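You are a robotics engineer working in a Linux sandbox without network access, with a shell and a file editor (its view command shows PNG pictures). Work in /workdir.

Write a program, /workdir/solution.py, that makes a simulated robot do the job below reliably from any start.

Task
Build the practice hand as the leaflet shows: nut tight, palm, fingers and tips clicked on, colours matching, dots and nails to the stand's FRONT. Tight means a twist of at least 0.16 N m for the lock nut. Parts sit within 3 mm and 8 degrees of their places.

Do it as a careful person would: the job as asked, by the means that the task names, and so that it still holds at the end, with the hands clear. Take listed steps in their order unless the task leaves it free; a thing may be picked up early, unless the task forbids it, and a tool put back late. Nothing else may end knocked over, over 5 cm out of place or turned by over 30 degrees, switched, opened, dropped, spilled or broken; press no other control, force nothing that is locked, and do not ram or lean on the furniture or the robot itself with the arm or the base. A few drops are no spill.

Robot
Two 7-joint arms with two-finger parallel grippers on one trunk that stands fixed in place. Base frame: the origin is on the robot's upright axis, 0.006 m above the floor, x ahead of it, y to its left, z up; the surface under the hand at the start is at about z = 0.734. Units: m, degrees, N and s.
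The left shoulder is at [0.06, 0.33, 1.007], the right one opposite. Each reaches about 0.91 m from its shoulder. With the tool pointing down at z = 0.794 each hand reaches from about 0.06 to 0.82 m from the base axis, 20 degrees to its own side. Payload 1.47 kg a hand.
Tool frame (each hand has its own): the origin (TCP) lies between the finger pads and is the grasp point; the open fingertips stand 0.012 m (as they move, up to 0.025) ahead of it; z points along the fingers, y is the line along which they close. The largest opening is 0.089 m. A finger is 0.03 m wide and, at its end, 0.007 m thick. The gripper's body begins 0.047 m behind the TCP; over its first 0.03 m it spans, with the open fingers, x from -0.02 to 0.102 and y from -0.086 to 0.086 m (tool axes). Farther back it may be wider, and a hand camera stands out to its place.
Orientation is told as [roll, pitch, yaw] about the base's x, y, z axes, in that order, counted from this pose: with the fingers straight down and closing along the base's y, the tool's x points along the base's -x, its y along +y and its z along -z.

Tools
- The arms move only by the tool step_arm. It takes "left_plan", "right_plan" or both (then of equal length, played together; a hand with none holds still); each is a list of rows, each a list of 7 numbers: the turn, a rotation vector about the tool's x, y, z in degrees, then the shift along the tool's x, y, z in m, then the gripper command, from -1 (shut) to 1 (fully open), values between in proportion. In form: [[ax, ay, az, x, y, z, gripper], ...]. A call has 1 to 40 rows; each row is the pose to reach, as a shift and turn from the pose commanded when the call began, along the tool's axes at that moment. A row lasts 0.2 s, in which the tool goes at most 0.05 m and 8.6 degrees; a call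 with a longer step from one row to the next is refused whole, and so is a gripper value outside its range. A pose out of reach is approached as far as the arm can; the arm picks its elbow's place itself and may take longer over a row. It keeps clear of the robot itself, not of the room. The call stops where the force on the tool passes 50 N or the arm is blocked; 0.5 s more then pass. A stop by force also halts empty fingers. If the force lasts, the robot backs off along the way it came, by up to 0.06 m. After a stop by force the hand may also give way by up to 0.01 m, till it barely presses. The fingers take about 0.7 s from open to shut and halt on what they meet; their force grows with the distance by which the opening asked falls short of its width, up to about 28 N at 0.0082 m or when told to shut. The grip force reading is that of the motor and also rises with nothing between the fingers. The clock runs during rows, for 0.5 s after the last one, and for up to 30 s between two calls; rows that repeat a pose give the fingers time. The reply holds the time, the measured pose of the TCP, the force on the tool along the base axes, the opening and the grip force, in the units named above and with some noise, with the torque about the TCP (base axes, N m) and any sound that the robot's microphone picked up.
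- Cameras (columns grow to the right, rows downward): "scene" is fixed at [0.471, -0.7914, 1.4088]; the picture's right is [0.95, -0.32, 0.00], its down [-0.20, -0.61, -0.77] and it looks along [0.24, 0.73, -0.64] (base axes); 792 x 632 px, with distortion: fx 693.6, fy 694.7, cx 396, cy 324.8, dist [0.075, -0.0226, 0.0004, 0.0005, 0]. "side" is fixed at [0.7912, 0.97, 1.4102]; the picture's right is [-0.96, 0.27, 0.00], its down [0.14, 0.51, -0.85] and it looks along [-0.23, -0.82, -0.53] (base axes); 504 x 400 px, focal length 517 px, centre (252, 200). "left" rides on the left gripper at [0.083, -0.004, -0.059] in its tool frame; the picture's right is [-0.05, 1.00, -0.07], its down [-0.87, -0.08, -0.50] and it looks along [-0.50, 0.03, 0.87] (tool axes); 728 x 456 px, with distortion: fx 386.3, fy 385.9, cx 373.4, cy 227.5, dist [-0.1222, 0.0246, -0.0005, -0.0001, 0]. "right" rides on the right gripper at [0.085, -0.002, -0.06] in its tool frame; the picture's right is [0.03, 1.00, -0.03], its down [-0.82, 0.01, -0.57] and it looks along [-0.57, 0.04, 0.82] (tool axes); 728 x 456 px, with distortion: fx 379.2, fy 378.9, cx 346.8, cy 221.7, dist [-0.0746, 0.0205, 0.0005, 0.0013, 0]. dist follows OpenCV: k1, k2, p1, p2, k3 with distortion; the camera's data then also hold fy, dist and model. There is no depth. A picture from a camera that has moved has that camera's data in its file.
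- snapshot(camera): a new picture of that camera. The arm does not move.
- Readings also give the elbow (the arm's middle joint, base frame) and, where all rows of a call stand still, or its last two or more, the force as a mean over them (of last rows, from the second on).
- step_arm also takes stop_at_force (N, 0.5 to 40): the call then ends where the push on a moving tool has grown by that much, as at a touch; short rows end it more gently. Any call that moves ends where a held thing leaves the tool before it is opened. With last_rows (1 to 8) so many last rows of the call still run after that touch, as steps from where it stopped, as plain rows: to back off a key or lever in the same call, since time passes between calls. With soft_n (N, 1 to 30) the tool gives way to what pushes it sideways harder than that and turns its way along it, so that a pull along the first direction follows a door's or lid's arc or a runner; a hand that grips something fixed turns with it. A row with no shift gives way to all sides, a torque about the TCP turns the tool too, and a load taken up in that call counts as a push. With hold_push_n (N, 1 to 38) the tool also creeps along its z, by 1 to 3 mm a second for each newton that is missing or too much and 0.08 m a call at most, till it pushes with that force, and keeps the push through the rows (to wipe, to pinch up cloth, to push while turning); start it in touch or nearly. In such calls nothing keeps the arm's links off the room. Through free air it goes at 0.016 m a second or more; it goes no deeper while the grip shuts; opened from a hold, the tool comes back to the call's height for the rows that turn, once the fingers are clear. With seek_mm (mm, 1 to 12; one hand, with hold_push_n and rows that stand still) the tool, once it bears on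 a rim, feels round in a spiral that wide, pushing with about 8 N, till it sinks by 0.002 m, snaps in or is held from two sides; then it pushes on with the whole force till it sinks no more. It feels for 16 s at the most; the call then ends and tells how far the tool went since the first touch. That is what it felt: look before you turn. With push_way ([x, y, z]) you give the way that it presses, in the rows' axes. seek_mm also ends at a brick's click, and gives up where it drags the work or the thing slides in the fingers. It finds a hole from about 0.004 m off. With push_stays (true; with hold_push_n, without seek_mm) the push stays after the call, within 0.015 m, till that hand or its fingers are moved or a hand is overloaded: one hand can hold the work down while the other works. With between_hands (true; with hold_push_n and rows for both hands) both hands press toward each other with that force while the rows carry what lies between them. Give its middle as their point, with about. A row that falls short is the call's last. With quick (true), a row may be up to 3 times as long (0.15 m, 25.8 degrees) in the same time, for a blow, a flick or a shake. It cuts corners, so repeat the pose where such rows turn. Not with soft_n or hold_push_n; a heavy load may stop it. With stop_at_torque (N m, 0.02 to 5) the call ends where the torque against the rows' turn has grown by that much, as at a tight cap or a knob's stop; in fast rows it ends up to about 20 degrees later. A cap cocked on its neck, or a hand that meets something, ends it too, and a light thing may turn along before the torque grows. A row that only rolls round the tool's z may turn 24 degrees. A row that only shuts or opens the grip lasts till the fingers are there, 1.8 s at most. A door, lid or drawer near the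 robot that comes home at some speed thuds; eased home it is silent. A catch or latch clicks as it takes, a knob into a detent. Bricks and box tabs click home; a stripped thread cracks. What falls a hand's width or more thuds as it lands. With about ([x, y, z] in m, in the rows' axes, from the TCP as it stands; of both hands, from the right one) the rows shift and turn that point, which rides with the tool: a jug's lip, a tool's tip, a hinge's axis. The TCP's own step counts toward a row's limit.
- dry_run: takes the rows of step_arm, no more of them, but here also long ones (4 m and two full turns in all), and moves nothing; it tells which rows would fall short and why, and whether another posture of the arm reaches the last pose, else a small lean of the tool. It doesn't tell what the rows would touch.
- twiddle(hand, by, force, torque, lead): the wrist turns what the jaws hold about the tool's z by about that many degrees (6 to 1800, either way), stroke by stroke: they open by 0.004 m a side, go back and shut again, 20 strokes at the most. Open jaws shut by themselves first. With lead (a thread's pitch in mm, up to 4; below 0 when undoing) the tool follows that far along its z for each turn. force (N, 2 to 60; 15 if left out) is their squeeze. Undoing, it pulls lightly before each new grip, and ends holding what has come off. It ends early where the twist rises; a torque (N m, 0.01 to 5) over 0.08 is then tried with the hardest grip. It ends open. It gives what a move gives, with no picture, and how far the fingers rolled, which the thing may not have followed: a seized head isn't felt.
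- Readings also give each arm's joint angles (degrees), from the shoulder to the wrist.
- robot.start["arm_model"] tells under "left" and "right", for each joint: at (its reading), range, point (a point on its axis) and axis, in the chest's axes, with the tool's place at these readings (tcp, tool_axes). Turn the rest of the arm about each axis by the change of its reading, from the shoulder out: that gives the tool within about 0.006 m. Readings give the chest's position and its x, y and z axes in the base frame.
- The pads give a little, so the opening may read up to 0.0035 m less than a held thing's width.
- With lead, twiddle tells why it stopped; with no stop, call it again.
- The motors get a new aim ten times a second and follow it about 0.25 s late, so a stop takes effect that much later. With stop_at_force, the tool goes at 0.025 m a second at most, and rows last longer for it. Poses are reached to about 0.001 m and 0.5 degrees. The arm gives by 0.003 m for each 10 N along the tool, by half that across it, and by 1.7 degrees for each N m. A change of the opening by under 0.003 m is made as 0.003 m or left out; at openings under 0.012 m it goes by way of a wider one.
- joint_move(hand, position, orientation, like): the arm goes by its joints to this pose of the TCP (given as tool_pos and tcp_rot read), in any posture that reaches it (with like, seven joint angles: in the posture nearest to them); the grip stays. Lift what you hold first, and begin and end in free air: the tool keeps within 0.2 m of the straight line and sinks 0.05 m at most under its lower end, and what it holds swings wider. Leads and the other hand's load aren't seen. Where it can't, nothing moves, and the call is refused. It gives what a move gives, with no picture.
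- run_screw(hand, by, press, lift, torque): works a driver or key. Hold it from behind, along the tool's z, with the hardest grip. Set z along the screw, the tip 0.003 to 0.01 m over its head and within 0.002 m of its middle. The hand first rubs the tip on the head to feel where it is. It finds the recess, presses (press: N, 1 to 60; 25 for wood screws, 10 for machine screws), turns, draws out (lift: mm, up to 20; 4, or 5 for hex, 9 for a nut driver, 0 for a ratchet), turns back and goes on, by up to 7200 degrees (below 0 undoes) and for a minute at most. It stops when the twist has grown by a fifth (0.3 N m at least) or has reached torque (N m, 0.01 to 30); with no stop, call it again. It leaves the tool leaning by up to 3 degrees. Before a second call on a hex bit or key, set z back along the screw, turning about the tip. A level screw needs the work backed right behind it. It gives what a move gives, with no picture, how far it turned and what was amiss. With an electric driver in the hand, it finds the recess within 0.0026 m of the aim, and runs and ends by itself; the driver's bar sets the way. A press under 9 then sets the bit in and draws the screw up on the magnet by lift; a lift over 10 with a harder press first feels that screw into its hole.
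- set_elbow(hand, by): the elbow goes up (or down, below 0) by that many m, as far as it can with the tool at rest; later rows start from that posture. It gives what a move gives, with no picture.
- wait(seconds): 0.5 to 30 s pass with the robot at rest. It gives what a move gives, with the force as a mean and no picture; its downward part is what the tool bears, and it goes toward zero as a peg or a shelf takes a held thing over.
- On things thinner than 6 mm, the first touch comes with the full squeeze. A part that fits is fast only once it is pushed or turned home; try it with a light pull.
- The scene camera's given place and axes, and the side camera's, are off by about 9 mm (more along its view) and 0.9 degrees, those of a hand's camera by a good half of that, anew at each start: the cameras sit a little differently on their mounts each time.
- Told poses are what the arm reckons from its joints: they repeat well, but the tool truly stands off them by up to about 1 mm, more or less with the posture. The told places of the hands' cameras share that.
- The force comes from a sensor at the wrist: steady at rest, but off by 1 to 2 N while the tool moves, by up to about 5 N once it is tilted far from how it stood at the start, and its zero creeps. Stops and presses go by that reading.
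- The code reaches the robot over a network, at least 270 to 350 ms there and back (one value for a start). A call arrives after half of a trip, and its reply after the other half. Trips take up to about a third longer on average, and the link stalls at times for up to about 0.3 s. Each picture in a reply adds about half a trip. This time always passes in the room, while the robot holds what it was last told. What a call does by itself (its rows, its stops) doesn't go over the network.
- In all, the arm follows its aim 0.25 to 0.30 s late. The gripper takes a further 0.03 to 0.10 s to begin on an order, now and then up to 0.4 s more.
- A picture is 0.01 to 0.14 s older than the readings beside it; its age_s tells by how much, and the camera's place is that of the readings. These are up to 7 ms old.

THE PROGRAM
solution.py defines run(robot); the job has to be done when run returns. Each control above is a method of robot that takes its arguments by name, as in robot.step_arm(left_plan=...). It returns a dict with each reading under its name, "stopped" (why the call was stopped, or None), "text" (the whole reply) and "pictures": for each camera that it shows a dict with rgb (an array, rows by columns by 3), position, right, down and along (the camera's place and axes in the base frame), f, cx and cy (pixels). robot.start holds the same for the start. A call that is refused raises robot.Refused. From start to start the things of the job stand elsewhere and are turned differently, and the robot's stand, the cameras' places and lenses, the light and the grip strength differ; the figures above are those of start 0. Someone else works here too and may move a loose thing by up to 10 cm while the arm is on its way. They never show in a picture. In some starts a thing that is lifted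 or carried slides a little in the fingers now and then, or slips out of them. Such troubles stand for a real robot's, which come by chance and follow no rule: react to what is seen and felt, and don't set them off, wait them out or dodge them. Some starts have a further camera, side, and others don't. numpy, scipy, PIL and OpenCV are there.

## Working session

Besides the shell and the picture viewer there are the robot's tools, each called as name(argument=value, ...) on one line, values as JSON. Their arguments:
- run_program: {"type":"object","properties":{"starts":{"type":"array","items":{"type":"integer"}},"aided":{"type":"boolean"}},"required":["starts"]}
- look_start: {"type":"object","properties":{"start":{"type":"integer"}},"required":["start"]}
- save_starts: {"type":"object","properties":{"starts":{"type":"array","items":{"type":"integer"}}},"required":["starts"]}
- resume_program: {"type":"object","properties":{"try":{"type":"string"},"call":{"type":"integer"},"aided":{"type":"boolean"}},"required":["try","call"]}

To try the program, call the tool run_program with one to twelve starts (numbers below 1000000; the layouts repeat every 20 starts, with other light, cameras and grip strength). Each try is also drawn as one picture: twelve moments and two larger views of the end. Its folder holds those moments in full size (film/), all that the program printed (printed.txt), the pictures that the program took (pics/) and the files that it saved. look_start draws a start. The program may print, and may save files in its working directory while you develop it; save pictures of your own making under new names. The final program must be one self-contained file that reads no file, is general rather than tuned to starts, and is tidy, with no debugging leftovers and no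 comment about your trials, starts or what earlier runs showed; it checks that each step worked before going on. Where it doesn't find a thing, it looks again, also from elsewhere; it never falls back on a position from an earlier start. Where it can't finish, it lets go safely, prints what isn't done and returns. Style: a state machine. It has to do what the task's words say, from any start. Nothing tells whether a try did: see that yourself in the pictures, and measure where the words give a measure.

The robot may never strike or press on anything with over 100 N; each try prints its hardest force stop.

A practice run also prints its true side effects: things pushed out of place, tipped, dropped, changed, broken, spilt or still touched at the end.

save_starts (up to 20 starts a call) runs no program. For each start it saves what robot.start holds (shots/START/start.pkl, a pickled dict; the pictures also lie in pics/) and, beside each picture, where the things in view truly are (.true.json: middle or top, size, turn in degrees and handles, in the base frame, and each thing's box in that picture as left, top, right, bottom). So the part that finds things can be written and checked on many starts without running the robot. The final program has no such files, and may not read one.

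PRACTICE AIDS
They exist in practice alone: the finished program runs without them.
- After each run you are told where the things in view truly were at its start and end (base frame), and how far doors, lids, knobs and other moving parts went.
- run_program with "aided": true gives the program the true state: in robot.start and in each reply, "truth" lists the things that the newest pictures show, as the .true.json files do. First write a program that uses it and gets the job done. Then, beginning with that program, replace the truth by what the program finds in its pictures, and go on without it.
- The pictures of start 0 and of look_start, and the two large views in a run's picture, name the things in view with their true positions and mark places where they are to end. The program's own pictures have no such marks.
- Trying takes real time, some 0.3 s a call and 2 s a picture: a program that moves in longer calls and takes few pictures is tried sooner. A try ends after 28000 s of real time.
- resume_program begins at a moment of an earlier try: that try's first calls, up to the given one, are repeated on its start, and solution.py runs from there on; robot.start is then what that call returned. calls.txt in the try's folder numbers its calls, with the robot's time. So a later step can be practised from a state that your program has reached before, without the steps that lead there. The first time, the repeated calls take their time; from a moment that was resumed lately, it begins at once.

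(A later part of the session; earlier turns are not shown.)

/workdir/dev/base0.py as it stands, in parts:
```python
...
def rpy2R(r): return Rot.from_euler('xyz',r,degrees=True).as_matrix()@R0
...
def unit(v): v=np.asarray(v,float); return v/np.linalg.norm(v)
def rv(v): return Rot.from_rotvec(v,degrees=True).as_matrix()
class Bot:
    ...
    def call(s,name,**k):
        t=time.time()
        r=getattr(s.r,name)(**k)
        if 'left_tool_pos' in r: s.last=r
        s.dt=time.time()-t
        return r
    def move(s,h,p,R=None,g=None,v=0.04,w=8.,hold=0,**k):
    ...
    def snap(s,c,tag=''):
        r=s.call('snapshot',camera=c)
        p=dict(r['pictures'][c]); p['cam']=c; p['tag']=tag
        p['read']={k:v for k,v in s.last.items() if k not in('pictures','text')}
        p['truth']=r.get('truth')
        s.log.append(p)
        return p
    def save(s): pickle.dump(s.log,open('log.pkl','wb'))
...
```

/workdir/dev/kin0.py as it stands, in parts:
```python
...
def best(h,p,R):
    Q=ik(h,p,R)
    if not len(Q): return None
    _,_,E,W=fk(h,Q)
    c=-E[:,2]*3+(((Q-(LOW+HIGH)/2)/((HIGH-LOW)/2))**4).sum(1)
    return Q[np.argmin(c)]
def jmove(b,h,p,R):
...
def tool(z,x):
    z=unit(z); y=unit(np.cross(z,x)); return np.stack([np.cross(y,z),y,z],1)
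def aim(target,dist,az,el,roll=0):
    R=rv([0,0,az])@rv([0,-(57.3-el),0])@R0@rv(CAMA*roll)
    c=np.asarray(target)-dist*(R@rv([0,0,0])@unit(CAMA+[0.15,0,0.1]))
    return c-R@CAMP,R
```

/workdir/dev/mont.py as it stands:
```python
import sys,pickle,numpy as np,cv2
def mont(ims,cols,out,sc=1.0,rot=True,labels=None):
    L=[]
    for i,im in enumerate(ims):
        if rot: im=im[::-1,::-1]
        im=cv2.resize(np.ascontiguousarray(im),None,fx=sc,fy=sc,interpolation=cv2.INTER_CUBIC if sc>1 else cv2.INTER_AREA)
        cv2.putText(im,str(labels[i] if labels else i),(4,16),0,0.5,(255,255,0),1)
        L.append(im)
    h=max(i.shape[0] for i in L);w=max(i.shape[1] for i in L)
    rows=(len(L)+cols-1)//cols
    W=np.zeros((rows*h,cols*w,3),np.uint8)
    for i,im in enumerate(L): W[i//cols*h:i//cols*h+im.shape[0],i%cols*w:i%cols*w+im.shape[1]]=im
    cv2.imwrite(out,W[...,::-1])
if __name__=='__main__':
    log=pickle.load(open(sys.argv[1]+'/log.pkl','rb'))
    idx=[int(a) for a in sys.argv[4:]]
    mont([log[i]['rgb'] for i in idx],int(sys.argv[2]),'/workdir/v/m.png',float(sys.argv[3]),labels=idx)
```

View /workdir/v/m.png

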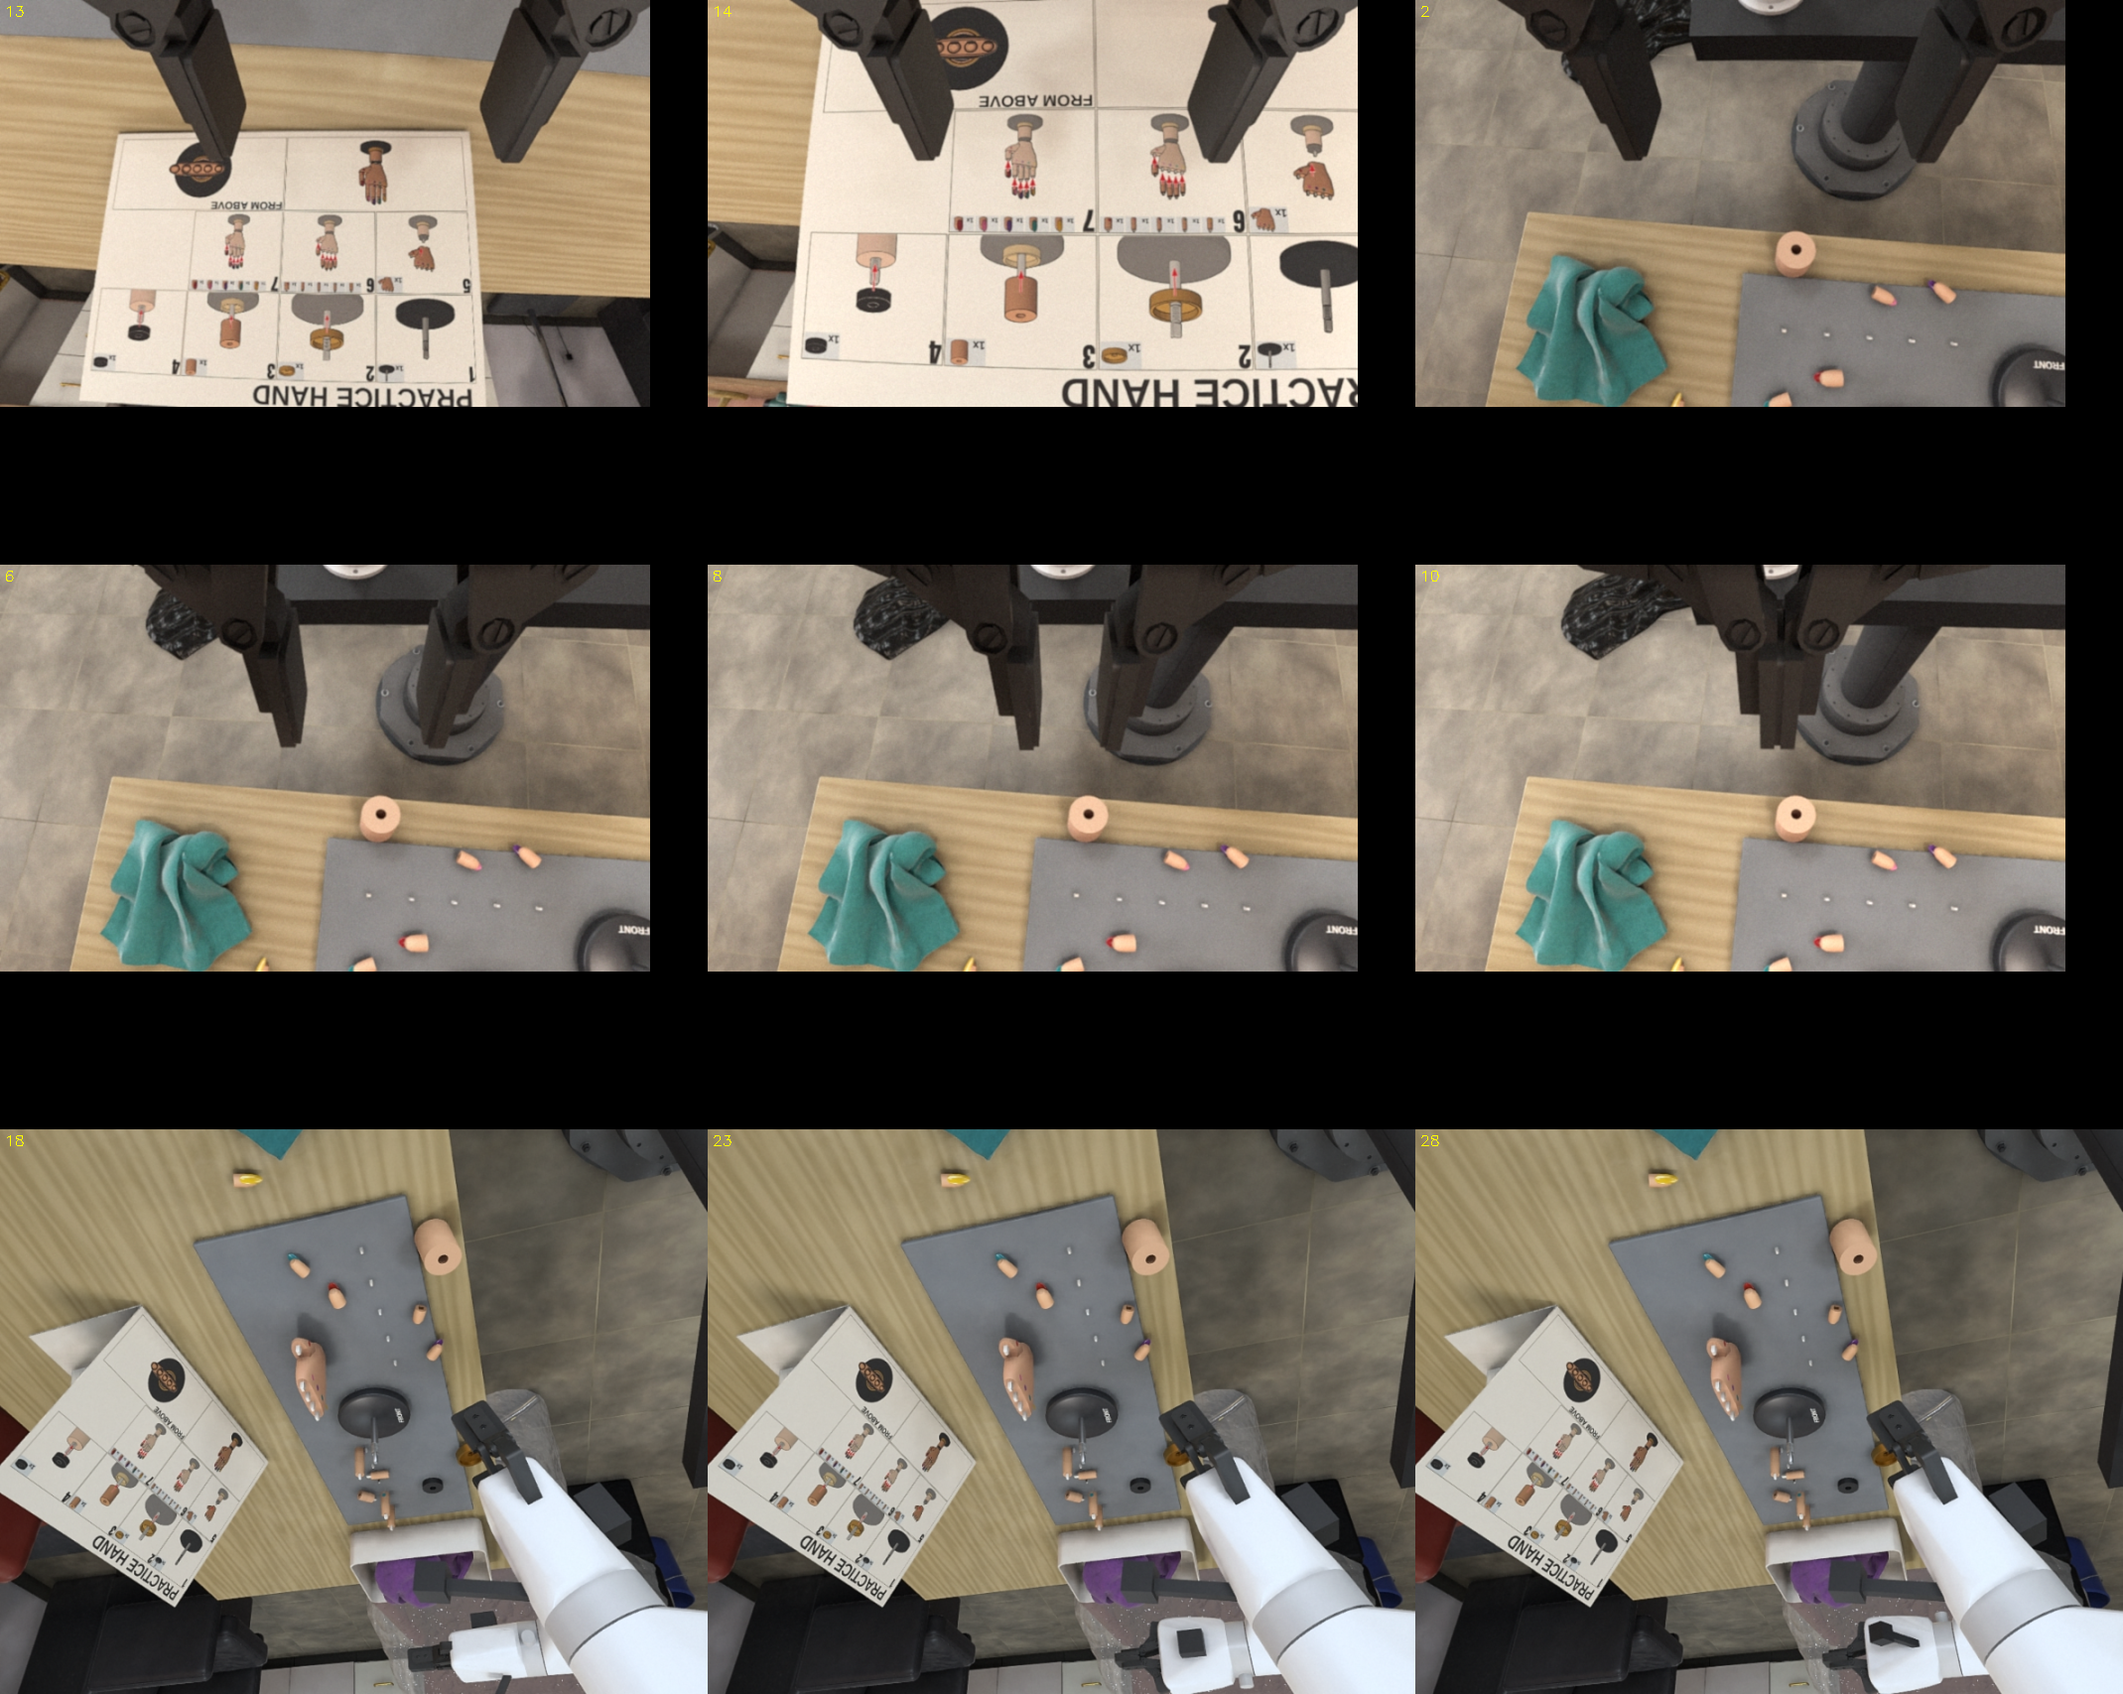

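```bash
cd /workdir/dev && cat > ex3.py <<'E'
def run(robot):
    np.set_printoptions(suppress=True,linewidth=200)
    b=Bot(robot)
    T={t['name']:t for t in robot.start['truth']}
    b.move('left',[0.42,0.40,1.1]); b.move('right',[0.42,-0.33,1.1])
    HL=(np.array([0.5,0.36,1.1]),tool([0.4,0,-1],[1,0,0])); HR=(np.array([0.5,-0.36,1.1]),tool([0.4,0,-1],[1,0,0]))
    jmove(b,'left',*HL); jmove(b,'right',*HR)
    P=np.array([0.58,0.15,1.0])
    jmove(b,'left',P,tool([0,0,-1],[1,0,0]))
    jmove(b,'right',*aim(P+[0,0,0.07],0.27,90,0,-90))
    for a in (0,-45,-90,-135,45,90):
        jmove(b,'left',P,rv([0,0,a])@tool([0,0,-1],[1,0,0]))
        for g in ((1,0,-0.5,-1) if a in(0,-90,90) else (1,)):
            b.call('step_arm',left_plan=[[0,0,0,0,0,0,g]])
            b.snap('right',f'grip {a} {g}')
    b.call('step_arm',left_plan=[[0,0,0,0,0,0,1]])
    jmove(b,'left',*HL); jmove(b,'right',*HR)
    obs=[(np.array(t['centre'][:2]),max(t['size'][:2])/2,t['foot_top_z'][1]) for t in T.values() if 'size' in t]+[(np.array([0.695,0.015]),0.03,0.85),(np.array([0.74,0.58]),0.16,0.88),(np.array([0.66,-0.58]),0.12,0.80)]
    pts=np.array([[x,y,z] for x in(-.02,.02) for y in(-.06,0,.06) for z in(.025,-.02)]+[[x,y,z] for x in(-.08,0,.11) for y in(-.07,0,.07) for z in(-.05,-.1,-.16,-.25)])
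    def clear(p,R):
        W=p+pts@R.T
        if W[:,2].min()<0.785 or ((W[:,0]-0.9)>(W[:,2]-0.76)).any(): return False
        return all(not((np.linalg.norm(W[:,:2]-c,axis=1)<r+0.04)&(W[:,2]<z+0.025)).any() for c,r,z in obs)
    def tour(h,tg,d,tag,views):
        for az,el in views:
            c=[]
            for roll in range(-180,180,30):
                p,R=aim(tg,d,az,el,roll)
                q=best(h,p,R) if clear(p,R) else None
                if q is not None and best(h,p+[0,0,0.08],R) is not None: c.append((abs(q-b.last[h+'_joint angles']).max()+abs(q[6])*.5,roll,p,R))
            if not c: continue
            _,_,p,R=min(c,key=lambda e:e[0])
            if jmove(b,h,p+[0,0,0.08],R):
                b.move(h,p,R,hold=1); b.snap(h,tag); b.move(h,p+[0,0,0.08],R)
    V=[(0,90),(0,60),(-50,50),(-100,55),(-160,65),(0,35),(0,15),(40,25),(50,50),(100,55),(150,65)]
    tour('right',np.array([0.743,-0.163,0.80]),0.22,'palm',V)
    tour('right',np.array([0.695,0.015,0.81]),0.20,'stand',V)
    tour('right',np.array([0.565,-0.14,0.75]),0.17,'tips',V)
    tour('right',np.array([0.70,-0.39,0.75]),0.19,'tips2',V)
    tour('right',np.array([0.517,-0.298,0.77]),0.19,'sleeve',V[::2])
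    jmove(b,'right',*HR)
    tour('left',np.array([0.695,0.015,0.81]),0.20,'stand',[(-a,e) for a,e in V])
    tour('left',np.array([0.76,0.30,0.77]),0.19,'fing',V)
    tour('left',np.array([0.75,0.16,0.77]),0.19,'fing2',[(-a,e) for a,e in V])
    tour('left',np.array([0.60,0.24,0.75]),0.19,'nut',V)
    b.save()
E
cat base0.py kin0.py ex3.py > ../solution.py
```

```text
(no output)
```

run_program(starts=[0], aided=true)

```text
start 0: the program ran to its end; ended at 632 s after 418 calls; force stops 0; side effects: none; picture: runs/004_start0/film.png
truly, at the start (base frame, m): wrist collar middle [0.56, 0.197, 0.746], turned -127.0 degrees; wrist sleeve middle [0.517, -0.298, 0.764], turned 105.0 degrees; lock nut middle [0.652, 0.278, 0.748], turned 5.0 degrees; practice palm middle [0.743, -0.163, 0.793], turned -94.0 degrees; practice thumb middle [0.787, 0.272, 0.752], turned -136.0 degrees; practice index finger middle [0.758, 0.341, 0.769], turned 104.0 degrees; practice middle finger middle [0.755, 0.12, 0.774], turned -98.0 degrees; practice ring finger middle [0.754, 0.286, 0.771], turned 0.0 degrees; practice little finger middle [0.746, 0.203, 0.749], turned 82.0 degrees; red nail fingertip middle [0.669, -0.256, 0.751], turned 2.0 degrees; pink nail fingertip middle [0.57, -0.179, 0.75], turned 153.0 degrees; purple nail fingertip middle [0.56, -0.105, 0.75], turned -41.0 degrees; teal nail fingertip middle [0.699, -0.319, 0.75], turned 20.0 degrees; yellow nail fingertip middle [0.71, -0.444, 0.741], turned 75.0 degrees; staff t-shirt middle [0.749, 0.561, 0.784], its own corners (two of the hem, then the upper outer ends) [[0.799, 0.657, 0.74], [0.778, 0.626, 0.739], [0.716, 0.66, 0.769], [0.731, 0.659, 0.742]], the middle of its top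 edge [0.724, 0.504, 0.816], 12% lying open; wash tub middle [0.743, 0.558, 0.774], turned -4.0 degrees
truly, at the end (base frame, m): wrist collar middle [0.56, 0.197, 0.746], turned -127.0 degrees; wrist sleeve middle [0.517, -0.298, 0.764], turned 105.0 degrees; lock nut middle [0.652, 0.278, 0.748], turned 5.0 degrees; practice palm middle [0.743, -0.163, 0.793], turned -94.0 degrees; practice thumb middle [0.787, 0.272, 0.752], turned -136.0 degrees; practice index finger middle [0.758, 0.341, 0.769], turned 104.0 degrees; practice middle finger middle [0.755, 0.12, 0.774], turned -98.0 degrees; practice ring finger middle [0.754, 0.286, 0.771], turned 0.0 degrees; practice little finger middle [0.746, 0.203, 0.749], turned 82.0 degrees; red nail fingertip middle [0.669, -0.256, 0.751], turned 2.0 degrees; pink nail fingertip middle [0.57, -0.179, 0.75], turned 153.0 degrees; purple nail fingertip middle [0.56, -0.105, 0.75], turned -41.0 degrees; teal nail fingertip middle [0.699, -0.319, 0.75], turned 20.0 degrees; yellow nail fingertip middle [0.71, -0.444, 0.741], turned 75.0 degrees; practice hand stand middle [0.695, 0.015, 0.796], turned -94.0 degrees; practice hand board middle [0.705, 0.014, 0.741], turned -94.0 degrees
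truly, parts that move: pink mailer left inner wall turns from 90 (shut) to 0 (open) degrees: 0 at the start, 0 to 0 on the way, 0 at the end
.1
jm left [ 20.  33.  -1.  76. -14.  61. -30.] [-0.1  0.   0.   0.1 -0.1 -0.1  0.2] [-0.1  0.6 -0. ] [ 0.12 -0.04 -0.11] None 2.0 1.0
jm left [12. 39.  2. 65. -1. 69. -6.] [-0.2 -0.2  0.3  0.5 -0.2 -0.3  0. ] [-0.5  0.3  0.5] [ 0.   0.1 -0. ] None 2.2 1.1
jm left [ -57.   44.   67.  116.  -33.   12. -114.] [-0.3  0.6  0.3 -0.3 -1.4  0.3  0.9] [ 0.3  0.3 -0.1] [-0.05 -0.01  0.  ] None 3.9 2.0
jm left [ -17.   20.   33.  113.  -69.   19. -108.] [ 1.2 -0.2 -1.5  0.1 -0.1 -0.5  0.1] [ 0.1  0.2 -0.3] [ 0.   -0.2   0.22] None 1.8 1.0
jm left [ 55.  22. -40. 114.  46.  13.  99.] [-2.5 -0.8  2.7  0.4 -2.6 -0.9  1.5] [-0.  -0.6  0.2] [ 0.   -0.13  0.24] None 5.1 2.7
jm left [ 62.  26. -47. 111.   9.  19.  96.] [ 0.1 -0.  -0.1  0.1 -0.2  0.   0.3] [-0.3  0.2  0.8] [-0.03  0.1  -0.05] None 1.8 1.0
jm left [15. 30. -4. 83.  9. 52. 63.] [ 0.6 -0.1 -0.6  0.2  0.1 -0.2  0. ] [-0.5  0.4 -0.2] [0.09 0.18 0.07] None 1.9 1.1
jm left [18. 45. -2. 53. -5. 76. 48.] [ 1.3 -0.2 -2.3  0.4  1.4 -0.3 -0.3] [-0.  -0.6  0.1] [ 0.01  0.3  -0.1 ] None 1.6 0.9
jm left [ 28.  -9. -20. 147. -40.  12.  45.] [-1.7  0.   1.8 -0.   0.6  0.1 -0.5] [ 0.1 -0.2  0.4] [ 0.15 -0.07  0.08] None 2.9 1.6
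jm left [ 83.  39. -69. 104.   6.  59. 144.] [-0.2 -0.4  0.3  0.  -0.2 -0.1  0.1] [0.5 0.1 0.2] [ 0.14 -0.14  0.  ] None 2.9 1.6
jm left [-78. -20.  89. 127.  24.  37. 102.] [-0.8 -0.6  0.7 -0.4  0.6  0.4 -0.4] [ 0.7  0.3 -0.1] [0.09 0.22 0.06] None 4.5 2.7
jm left [-73.   2.  81. 126.   8.  38.  57.] [-0.2  0.7  0.4 -0.1 -1.1 -0.3  0.9] [ 0.8 -1.2  0.5] [-0.11  0.18  0.07] None 1.9 1.1
jm left [  9.   4.  -6. 121.  18.  47. -15.] [-8.   0.1  8.2 -0.1 -0.8 -0.1  0.7] [ 0.6 -0.1  0.3] [-0.03 -0.02 -0.23] None 2.8 1.8
jm left [  34.   21.  -51.  109. -126.  -47.  -24.] [-2.6 -0.6  3.  -0.2 -0.7  0.6  0.2] [ 0.4 -0.  -0.7] [0.39 0.09 0.  ] None 3.8 2.0
jm left [-12.  -8.  13. 145. -85.  -0. -93.] [ 0.6  0.2 -0.6 -0.2 -1.   0.2  1.2] [ 0.7  0.2 -0.2] [-0.1  -0.1  -0.22] None 2.5 1.3
jm left [  8.   2.  15. 126. -44.  44. -87.] [-7.   0.3  7.2 -0.2 -0.5  0.3  0.4] [ 0.2 -0.1 -0.4] [-0.11  0.   -0.17] None 1.9 1.0
jm left [ -28.   17.   44.  105.  -21.   61. -105.] [ 0.8 -0.2 -0.9  0.   0.2 -0.2 -0.2] [ 0.2 -0.1 -0.2] [ 0.  -0.1  0. ] None 1.6 0.9
jm left [ -4.  16.  16. 101.  -7.  65. -66.] [-0.5  0.2  0.6 -0.2 -0.3  0.   0.3] [ 0.6 -0.1 -0.2] [-0.01 -0.   -0.2 ] None 1.8 1.0
jm left [-16.  19.  17.  98.  11.  68. -60.] [ 0.2  0.  -0.1 -0.1 -0.1  0.2  0. ] [ 0.  -0.5  0.6] [-0.09 -0.08  0.06] None 1.3 0.7
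```

```bash
cd /workdir; grep -v '^jm' runs/004_start0/printed.txt | cut -c1-400 | head; python3 - <<'E'
import re
for l in open('runs/004_start0/printed.txt'):
    if l.startswith('jm'):
        m=re.findall(r'\[([^\]]*)\]',l); d=[abs(float(x)) for x in m[1].split()]
        if max(d)>12: print(l.strip())
import pickle
log=pickle.load(open('runs/004_start0/log.pkl','rb'))
import itertools
i=0
for k,g in itertools.groupby(log,key=lambda p:(p['cam'],p['tag'])):
    n=len(list(g)); print(k,i,n,end='; '); i+=n
E
python3 dev/mont.py runs/004_start0 2 1.2 0 5 8 11
```

```text
('right', 'grip 0 1') 0 1; ('right', 'grip 0 0') 1 1; ('right', 'grip 0 -0.5') 2 1; ('right', 'grip 0 -1') 3 1; ('right', 'grip -45 1') 4 1; ('right', 'grip -90 1') 5 1; ('right', 'grip -90 0') 6 1; ('right', 'grip -90 -0.5') 7 1; ('right', 'grip -90 -1') 8 1; ('right', 'grip -135 1') 9 1; ('right', 'grip 45 1') 10 1; ('right', 'grip 90 1') 11 1; ('right', 'grip 90 0') 12 1; ('right', 'grip 90 -0.5') 13 1; ('right', 'grip 90 -1') 14 1; ('right', 'palm') 15 11; ('right', 'stand') 26 11; ('right', 'tips') 37 11; ('right', 'tips2') 48 10; ('right', 'sleeve') 58 6; ('left', 'stand') 64 11; ('left', 'fing') 75 11; ('left', 'fing2') 86 11; ('left', 'nut') 97 11; 
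```

View /workdir/v/m.png

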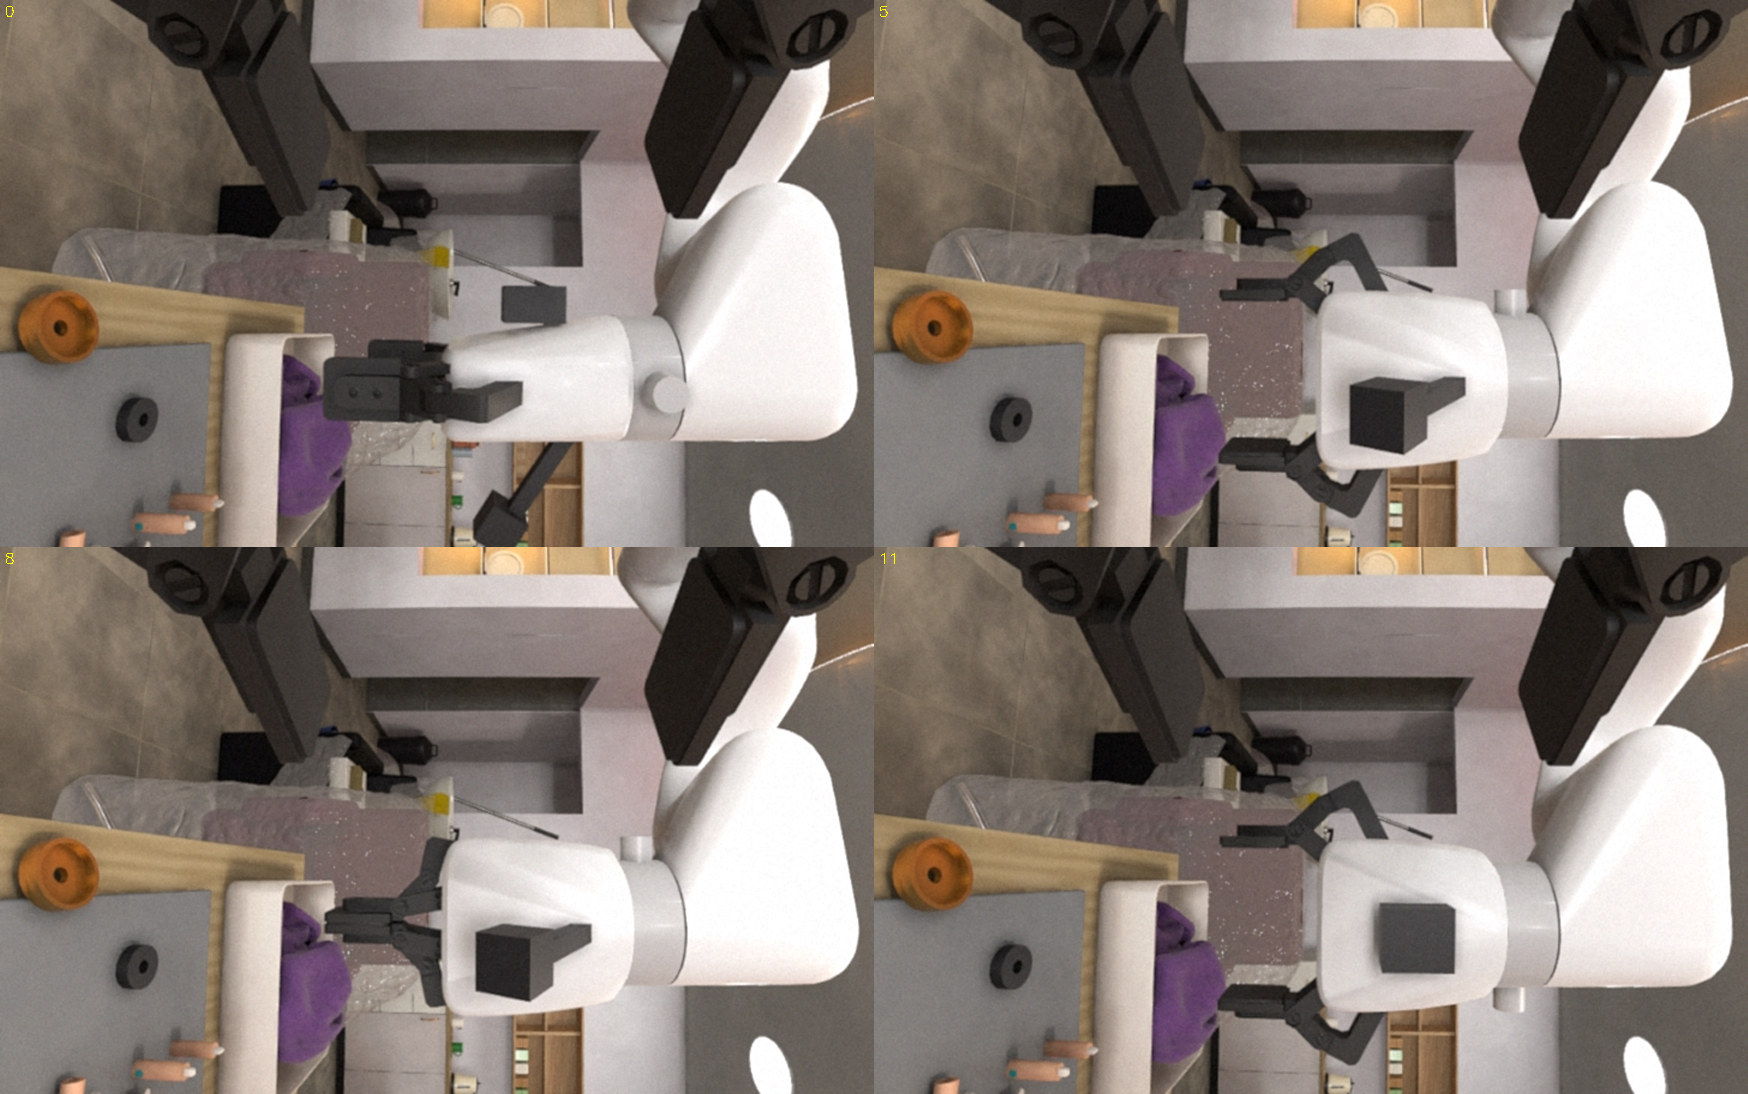

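```bash
cd /workdir/dev && cat > ba.py <<'E'
import pickle,sys,numpy as np,cv2,itertools,time
from scipy.optimize import least_squares
from scipy import sparse
from base0 import *
np.set_printoptions(precision=3,suppress=True,linewidth=160)
log=pickle.load(open('/workdir/runs/004_start0/log.pkl','rb'))
V=[p for p in log[14:]]
sift=cv2.SIFT_create(1500,contrastThreshold=0.015,enable_precise_upscale=True)
masks={h:cv2.dilate((np.percentile([p['rgb'].max(2) for p in V if p['cam']==h],80,axis=0)<85).astype(np.uint8),np.ones((21,21)))==0 for h in('left','right')}
for p in V:
    k,d=sift.detectAndCompute(cv2.cvtColor(p['rgb'],cv2.COLOR_RGB2GRAY),masks[p['cam']].astype(np.uint8))
    p['uv']=np.array([a.pt for a in k]);p['d']=np.sqrt(d/d.sum(1,keepdims=True))
    K=np.array([[p['f'],0,p['cx']-.5],[0,p['fy'],p['cy']-.5],[0,0,1]])
    p['n']=cv2.undistortPointsIter(p['uv'][:,None],K,p['dist'],None,None,(3,30,1e-8))[:,0]
    p['R']=Rot.from_matrix(np.c_[p['right'],p['down'],p['along']]).as_matrix()
def samp(a,b,t):
    n=np.cross(t,a);m=np.cross(t,b)
    return (n*b).sum(1)/np.sqrt((n*n).sum(1)+(m*m).sum(1))*380
def ray(n): r=np.c_[n,np.ones(len(n))]; return r/np.linalg.norm(r,axis=1)[:,None]
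M=[]
for i,j in itertools.combinations(range(len(V)),2):
    a,b=V[i],V[j]
    if a['along']@b['along']<0.6: continue
    S=a['d']@b['d'].T; k=S.argmax(1); s=np.sort(S,1)[:,-2:]; D=np.sqrt(np.maximum(2-2*s,0))
    ok=(D[:,1]<0.7*D[:,0])&(S.argmax(0)[k]==np.arange(len(k)))
    na,nb=a['n'][ok],b['n'][k[ok]]
    e=samp(ray(na)@a['R'].T,ray(nb)@b['R'].T,(b['position']-a['position'])[None])
    ok=abs(e)<25
    if ok.sum()>12: M+= [(i,j,x,y) for x,y in zip(na[ok],nb[ok])]
I=np.array([m[0] for m in M]);J=np.array([m[1] for m in M]);NA=np.array([m[2] for m in M]);NB=np.array([m[3] for m in M])
print(len(M))
C=np.array([p['cam']=='right' for p in V]).astype(int);R=np.array([p['R'] for p in V]);P=np.array([p['position'] for p in V]);n=len(V)
def poses(x):
    c=x[:18].reshape(2,9)[C];d=c[:,:6]+(x[18:].reshape(n,6) if len(x)>18 else 0)
    return R@rv(d[:,:3]),P+np.einsum('nij,nj->ni',R,d[:,3:6])*1e-3,c[:,6:]
def res(x,wi,sc):
    R1,P1,k=poses(x)
    f=lambda N,I:np.einsum('nij,nj->ni',R1[I],ray((N-k[I,:2]/380)/(1+k[I,2:]/380)))
    e=samp(f(NA,I),f(NB,J),P1[J]-P1[I])
    res.e=e
    e=np.sign(e)*np.sqrt(np.log1p((e/sc)**2))*sc/0.3
    return np.r_[e,x[:18].reshape(2,9)[:,6:].ravel()*wi,(x[18:].reshape(-1,6)/[.1,.1,.1,.6,.6,.6]).ravel()]
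x=np.zeros(18)
for sc in(5,1.5,0.7): x=least_squares(res,x,args=(1e3,sc)).x
print(x.reshape(2,9),np.median(abs(res.e)))
A=sparse.lil_matrix((len(M)+6+6*n,18+6*n),dtype=int);A[:len(M)+6,:18]=1
for k in range(6): A[np.arange(len(M)),18+6*I+k]=1;A[np.arange(len(M)),18+6*J+k]=1
A[len(M)+6+np.arange(6*n),18+np.arange(6*n)]=1
x=np.r_[x,np.zeros(6*n)]
from scipy.optimize._numdiff import approx_derivative,group_columns
A=A.tocsr();G=group_columns(A)
for wi in(0.3,1e3):
    for it in range(12):
        r=res(x,wi,1e3);w=np.r_[1/(1+(res.e/0.5)**2),np.ones(len(r)-len(M))]
        Jm=approx_derivative(res,x,method='2-point',abs_step=1e-4,sparsity=(A,G),args=(wi,1e3)); JW=Jm.multiply(w[:,None]).T
        x=x-np.linalg.solve((JW@Jm).toarray(),JW@r)
    res(x,wi,1)
    print(x[:18].reshape(2,9),np.median(abs(res.e)),x[18:].reshape(n,6).std(0))
R1,P1,_=poses(x)
for h in (0,1):
    D=np.einsum('nij,nj->ni',R,x[18:].reshape(n,6)[:,3:])[C==h];print('world shift',D.mean(0),D.std(0))
    D=np.einsum('nij,nj->ni',R,x[18:].reshape(n,6)[:,:3])[C==h];print('world rot',D.mean(0),D.std(0))
pickle.dump((x[:18].reshape(2,9),R1,P1),open('ba4.pkl','wb'))
for h in ('left','right'):
  T=[]
  for p in V:
    if p['cam']==h:
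        Rt=rpy2R(p['read'][h+'_tcp_rot']);T.append(np.r_[Rt.T@(p['position']-p['read'][h+'_tool_pos'])*1e3,Rot.from_matrix(Rt.T@p['R']).as_rotvec(degrees=True)])
  print(h,np.mean(T,0),np.std(T,0))
print(np.array([np.r_[p['position']*1e3,p['along']*57.3,np.array(p['read']['right_tool_pos'])*1e3,p['read']['right_tcp_rot']] for p in log[:15:2]]))
E
time python3 ba.py
```

```text
32189
[[  0.225   0.035  -0.339  -2.019  -2.717  -6.831  -0.     -0.     -0.   ]
 [ -0.313  -0.121   0.02    7.226   0.267 -12.764   0.      0.      0.   ]] 0.269480419427949
[[  0.232  -0.001  -0.336  -2.018  -2.751  -7.145  -0.153  -0.075   0.812]
 [ -0.349  -0.139  -0.018   7.431   0.229 -13.994  -0.004   0.191   0.658]] 0.14956031991753316 [0.053 0.058 0.049 0.322 0.301 0.335]
[[  0.236   0.009  -0.339  -1.935  -2.731  -6.599  -0.     -0.      0.   ]
 [ -0.327  -0.134  -0.022   7.393   0.171 -13.455   0.     -0.      0.   ]] 0.15015482364019536 [0.053 0.057 0.047 0.315 0.301 0.338]
world shift [-0.005  0.07   0.022] [0.234 0.246 0.328]
world rot [ 0.002 -0.022  0.004] [0.042 0.07  0.041]
world shift [ 0.004 -0.062 -0.019] [0.26  0.358 0.413]
world rot [-0.001  0.025 -0.008] [0.05  0.048 0.047]
left [ 81.761  -4.375 -59.21  -25.942 -21.248  91.62 ] [0.22  0.228 0.345 0.071 0.067 0.037]
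right [ 83.824  -3.473 -60.25  -28.418 -25.443  85.892] [0.221 0.178 0.269 0.068 0.065 0.041]
[[ 531.9   -116.    1071.1     -1.753   57.226   -2.326  494.1    -20.    1067.2    -89.8      0.     147.3  ]
 [ 531.9   -116.    1071.1     -1.753   57.226   -2.326  494.1    -20.    1067.2    -89.8      0.     147.3  ]
 [ 531.9   -116.    1071.1     -1.753   57.226   -2.326  494.1    -20.1   1067.2    -89.8      0.     147.3  ]
 [ 531.9   -116.    1071.1     -1.753   57.226   -2.326  494.1    -20.1   1067.2    -89.8      0.     147.3  ]
 [ 531.9   -116.    1071.1     -1.753   57.226   -2.326  494.1    -20.    1067.2    -89.8      0.     147.3  ]
 [ 531.9   -116.    1071.1     -1.753   57.226   -2.326  494.1    -20.1   1067.2    -89.8      0.     147.3  ]
 [ 531.9   -115.9   1071.1     -1.753   57.226   -2.326  494.1    -20.    1067.2    -89.8      0.     147.3  ]
 [ 531.9   -115.9   1071.1     -1.753   57.226   -2.326  494.1    -20.    1067.2    -89.8      0.     147.3  ]]
real	0m39.628s
user	0m52.358s
sys	0m0.547s
```

```bash
cd /workdir/dev && cat > d4.py <<'E'
import pickle,numpy as np,cv2
from base0 import *
from mont import mont
np.set_printoptions(precision=3,suppress=True,linewidth=160)
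log=pickle.load(open('/workdir/runs/004_start0/log.pkl','rb'))
cal,R1,P1=pickle.load(open('/workdir/dev/ba4.pkl','rb'))
for i,p in enumerate(log):
    j=max(i-14,0); p['R']=R1[j];p['P']=P1[j]
def proj(p,X):
    c=(X-p['P'])@p['R'];x=c[...,0]/c[...,2];y=c[...,1]/c[...,2];r=x*x+y*y;k1,k2,p1,p2,_=p['dist'];d=1+k1*r+k2*r*r
    return np.stack([p['f']*(x*d+2*p1*x*y+p2*(r+2*x*x))+p['cx']-.5,p['fy']*(y*d+p1*(r+2*y*y)+2*p2*x*y)+p['cy']-.5],-1)
def plane(p,o,u,v,ur,vr,s,grid=10):
    U,Vv=np.meshgrid(np.arange(ur[0],ur[1],1/s),np.arange(vr[1],vr[0],-1/s))
    uv=proj(p,np.asarray(o)+(U[...,None]*u+Vv[...,None]*v)*1e-3).astype(np.float32)
    im=cv2.remap(p['rgb'],uv,None,cv2.INTER_CUBIC)
    if grid:
      for a in range(int(np.ceil(ur[0]/grid))*grid,ur[1],grid):
        for b in range(int(np.ceil(vr[0]/grid))*grid,vr[1],grid):
            cv2.circle(im,(int((a-ur[0])*s),int((vr[1]-b)*s)),2 if a==0 or b==0 else 1,(0,255,0) if a%50 or b%50 else (255,0,0),-1)
    return im
def facing(p,c,r,s,grid=0):
    d=unit(np.asarray(c)-p['P']);u=unit(np.cross(d,[0,0,1]));v=np.cross(u,d)
    return plane(p,c,u,v,(-r,r),(-r,r),s,grid)
E
python3 - <<'E'
from d4 import *
ims=[facing(p,[0.743,-0.163,0.793],72,3) for p in log[15:26]]
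mont(ims,4,'../v/m.png',rot=False,labels=list(range(15,26)))
ims=[];L=[27,28,29,30,31,32,33,34,69,70,71,73]
for i in L:
    p=log[i];c=np.array([0.695,0.015,0.742]);d=unit(c-p['P']);u=unit(np.cross(d,[0,0,1]))
    ims.append(plane(p,c,u,np.array([0,0,1.]),(-11,11),(10,115),7))
mont(ims,12,'../v/m2.png',rot=False,labels=L)
E
```

```text
(no output)
```

View /workdir/v/m.png

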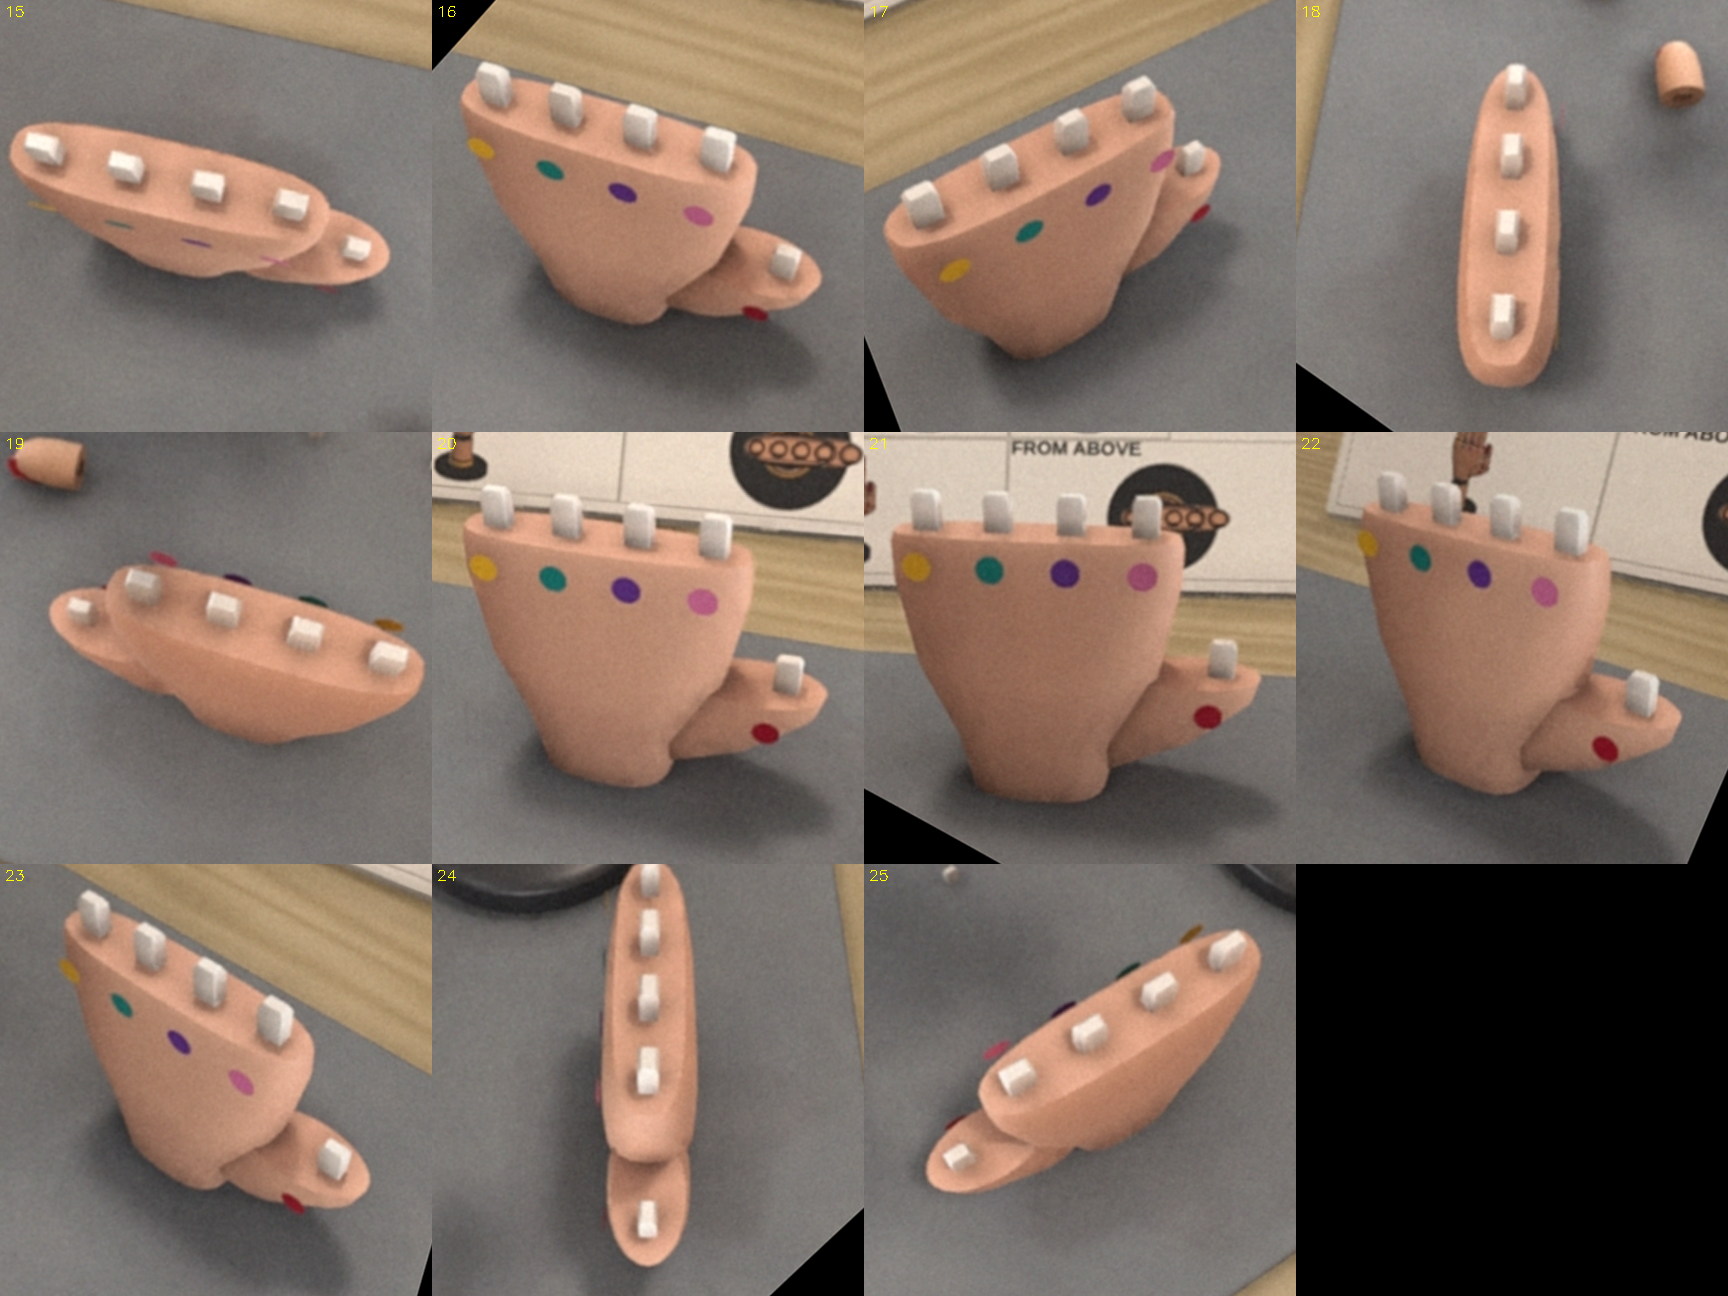

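View /workdir/v/m2.png

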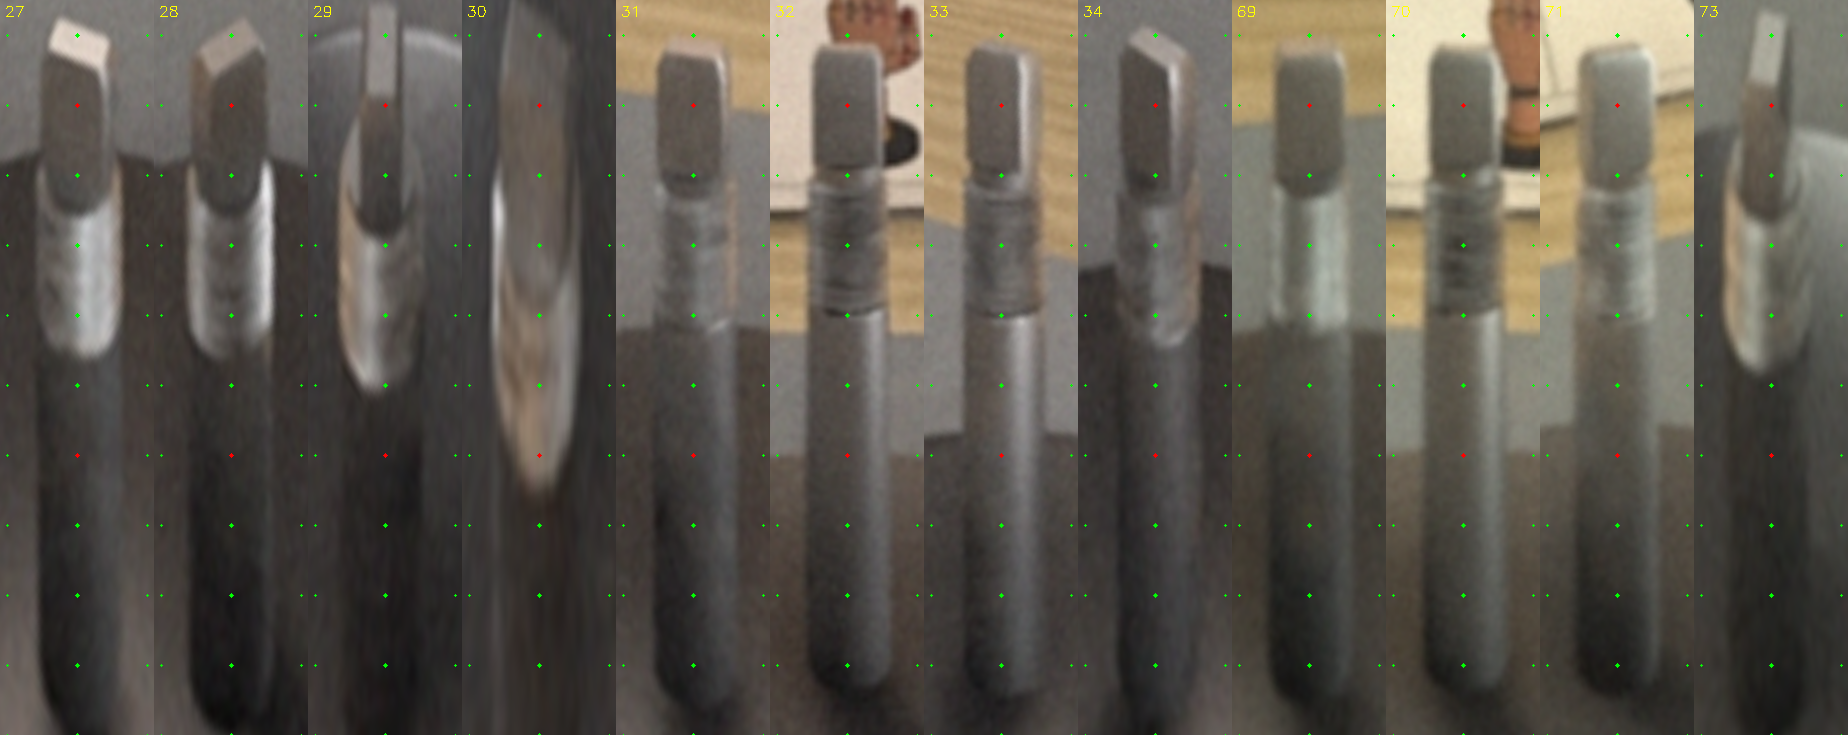

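```bash
cd /workdir/dev && python3 - <<'E'
from d4 import *
ims=[];L=[]
for c,idx,r in [([0.56,-0.105,0.75],[37,38,39,41,43,44,45,46],20),([0.71,-0.444,0.741],[48,49,50,51,52,53,55,57],20),([0.699,-0.319,0.75],[48,49,50,51,53,54,55,56],20),([0.787,0.272,0.752],[75,77,78,79,82,83,84,85],24),([0.746,0.203,0.749],[86,87,88,89,91,92,93,95],24),([0.754,0.286,0.771],[75,76,78,81,82,83,84,85],32)]:
    for i in idx: ims.append(facing(log[i],c,r,112/r));L.append(i)
mont(ims,8,'../v/m.png',rot=False,labels=L)
E
```

```text
(no output)
```

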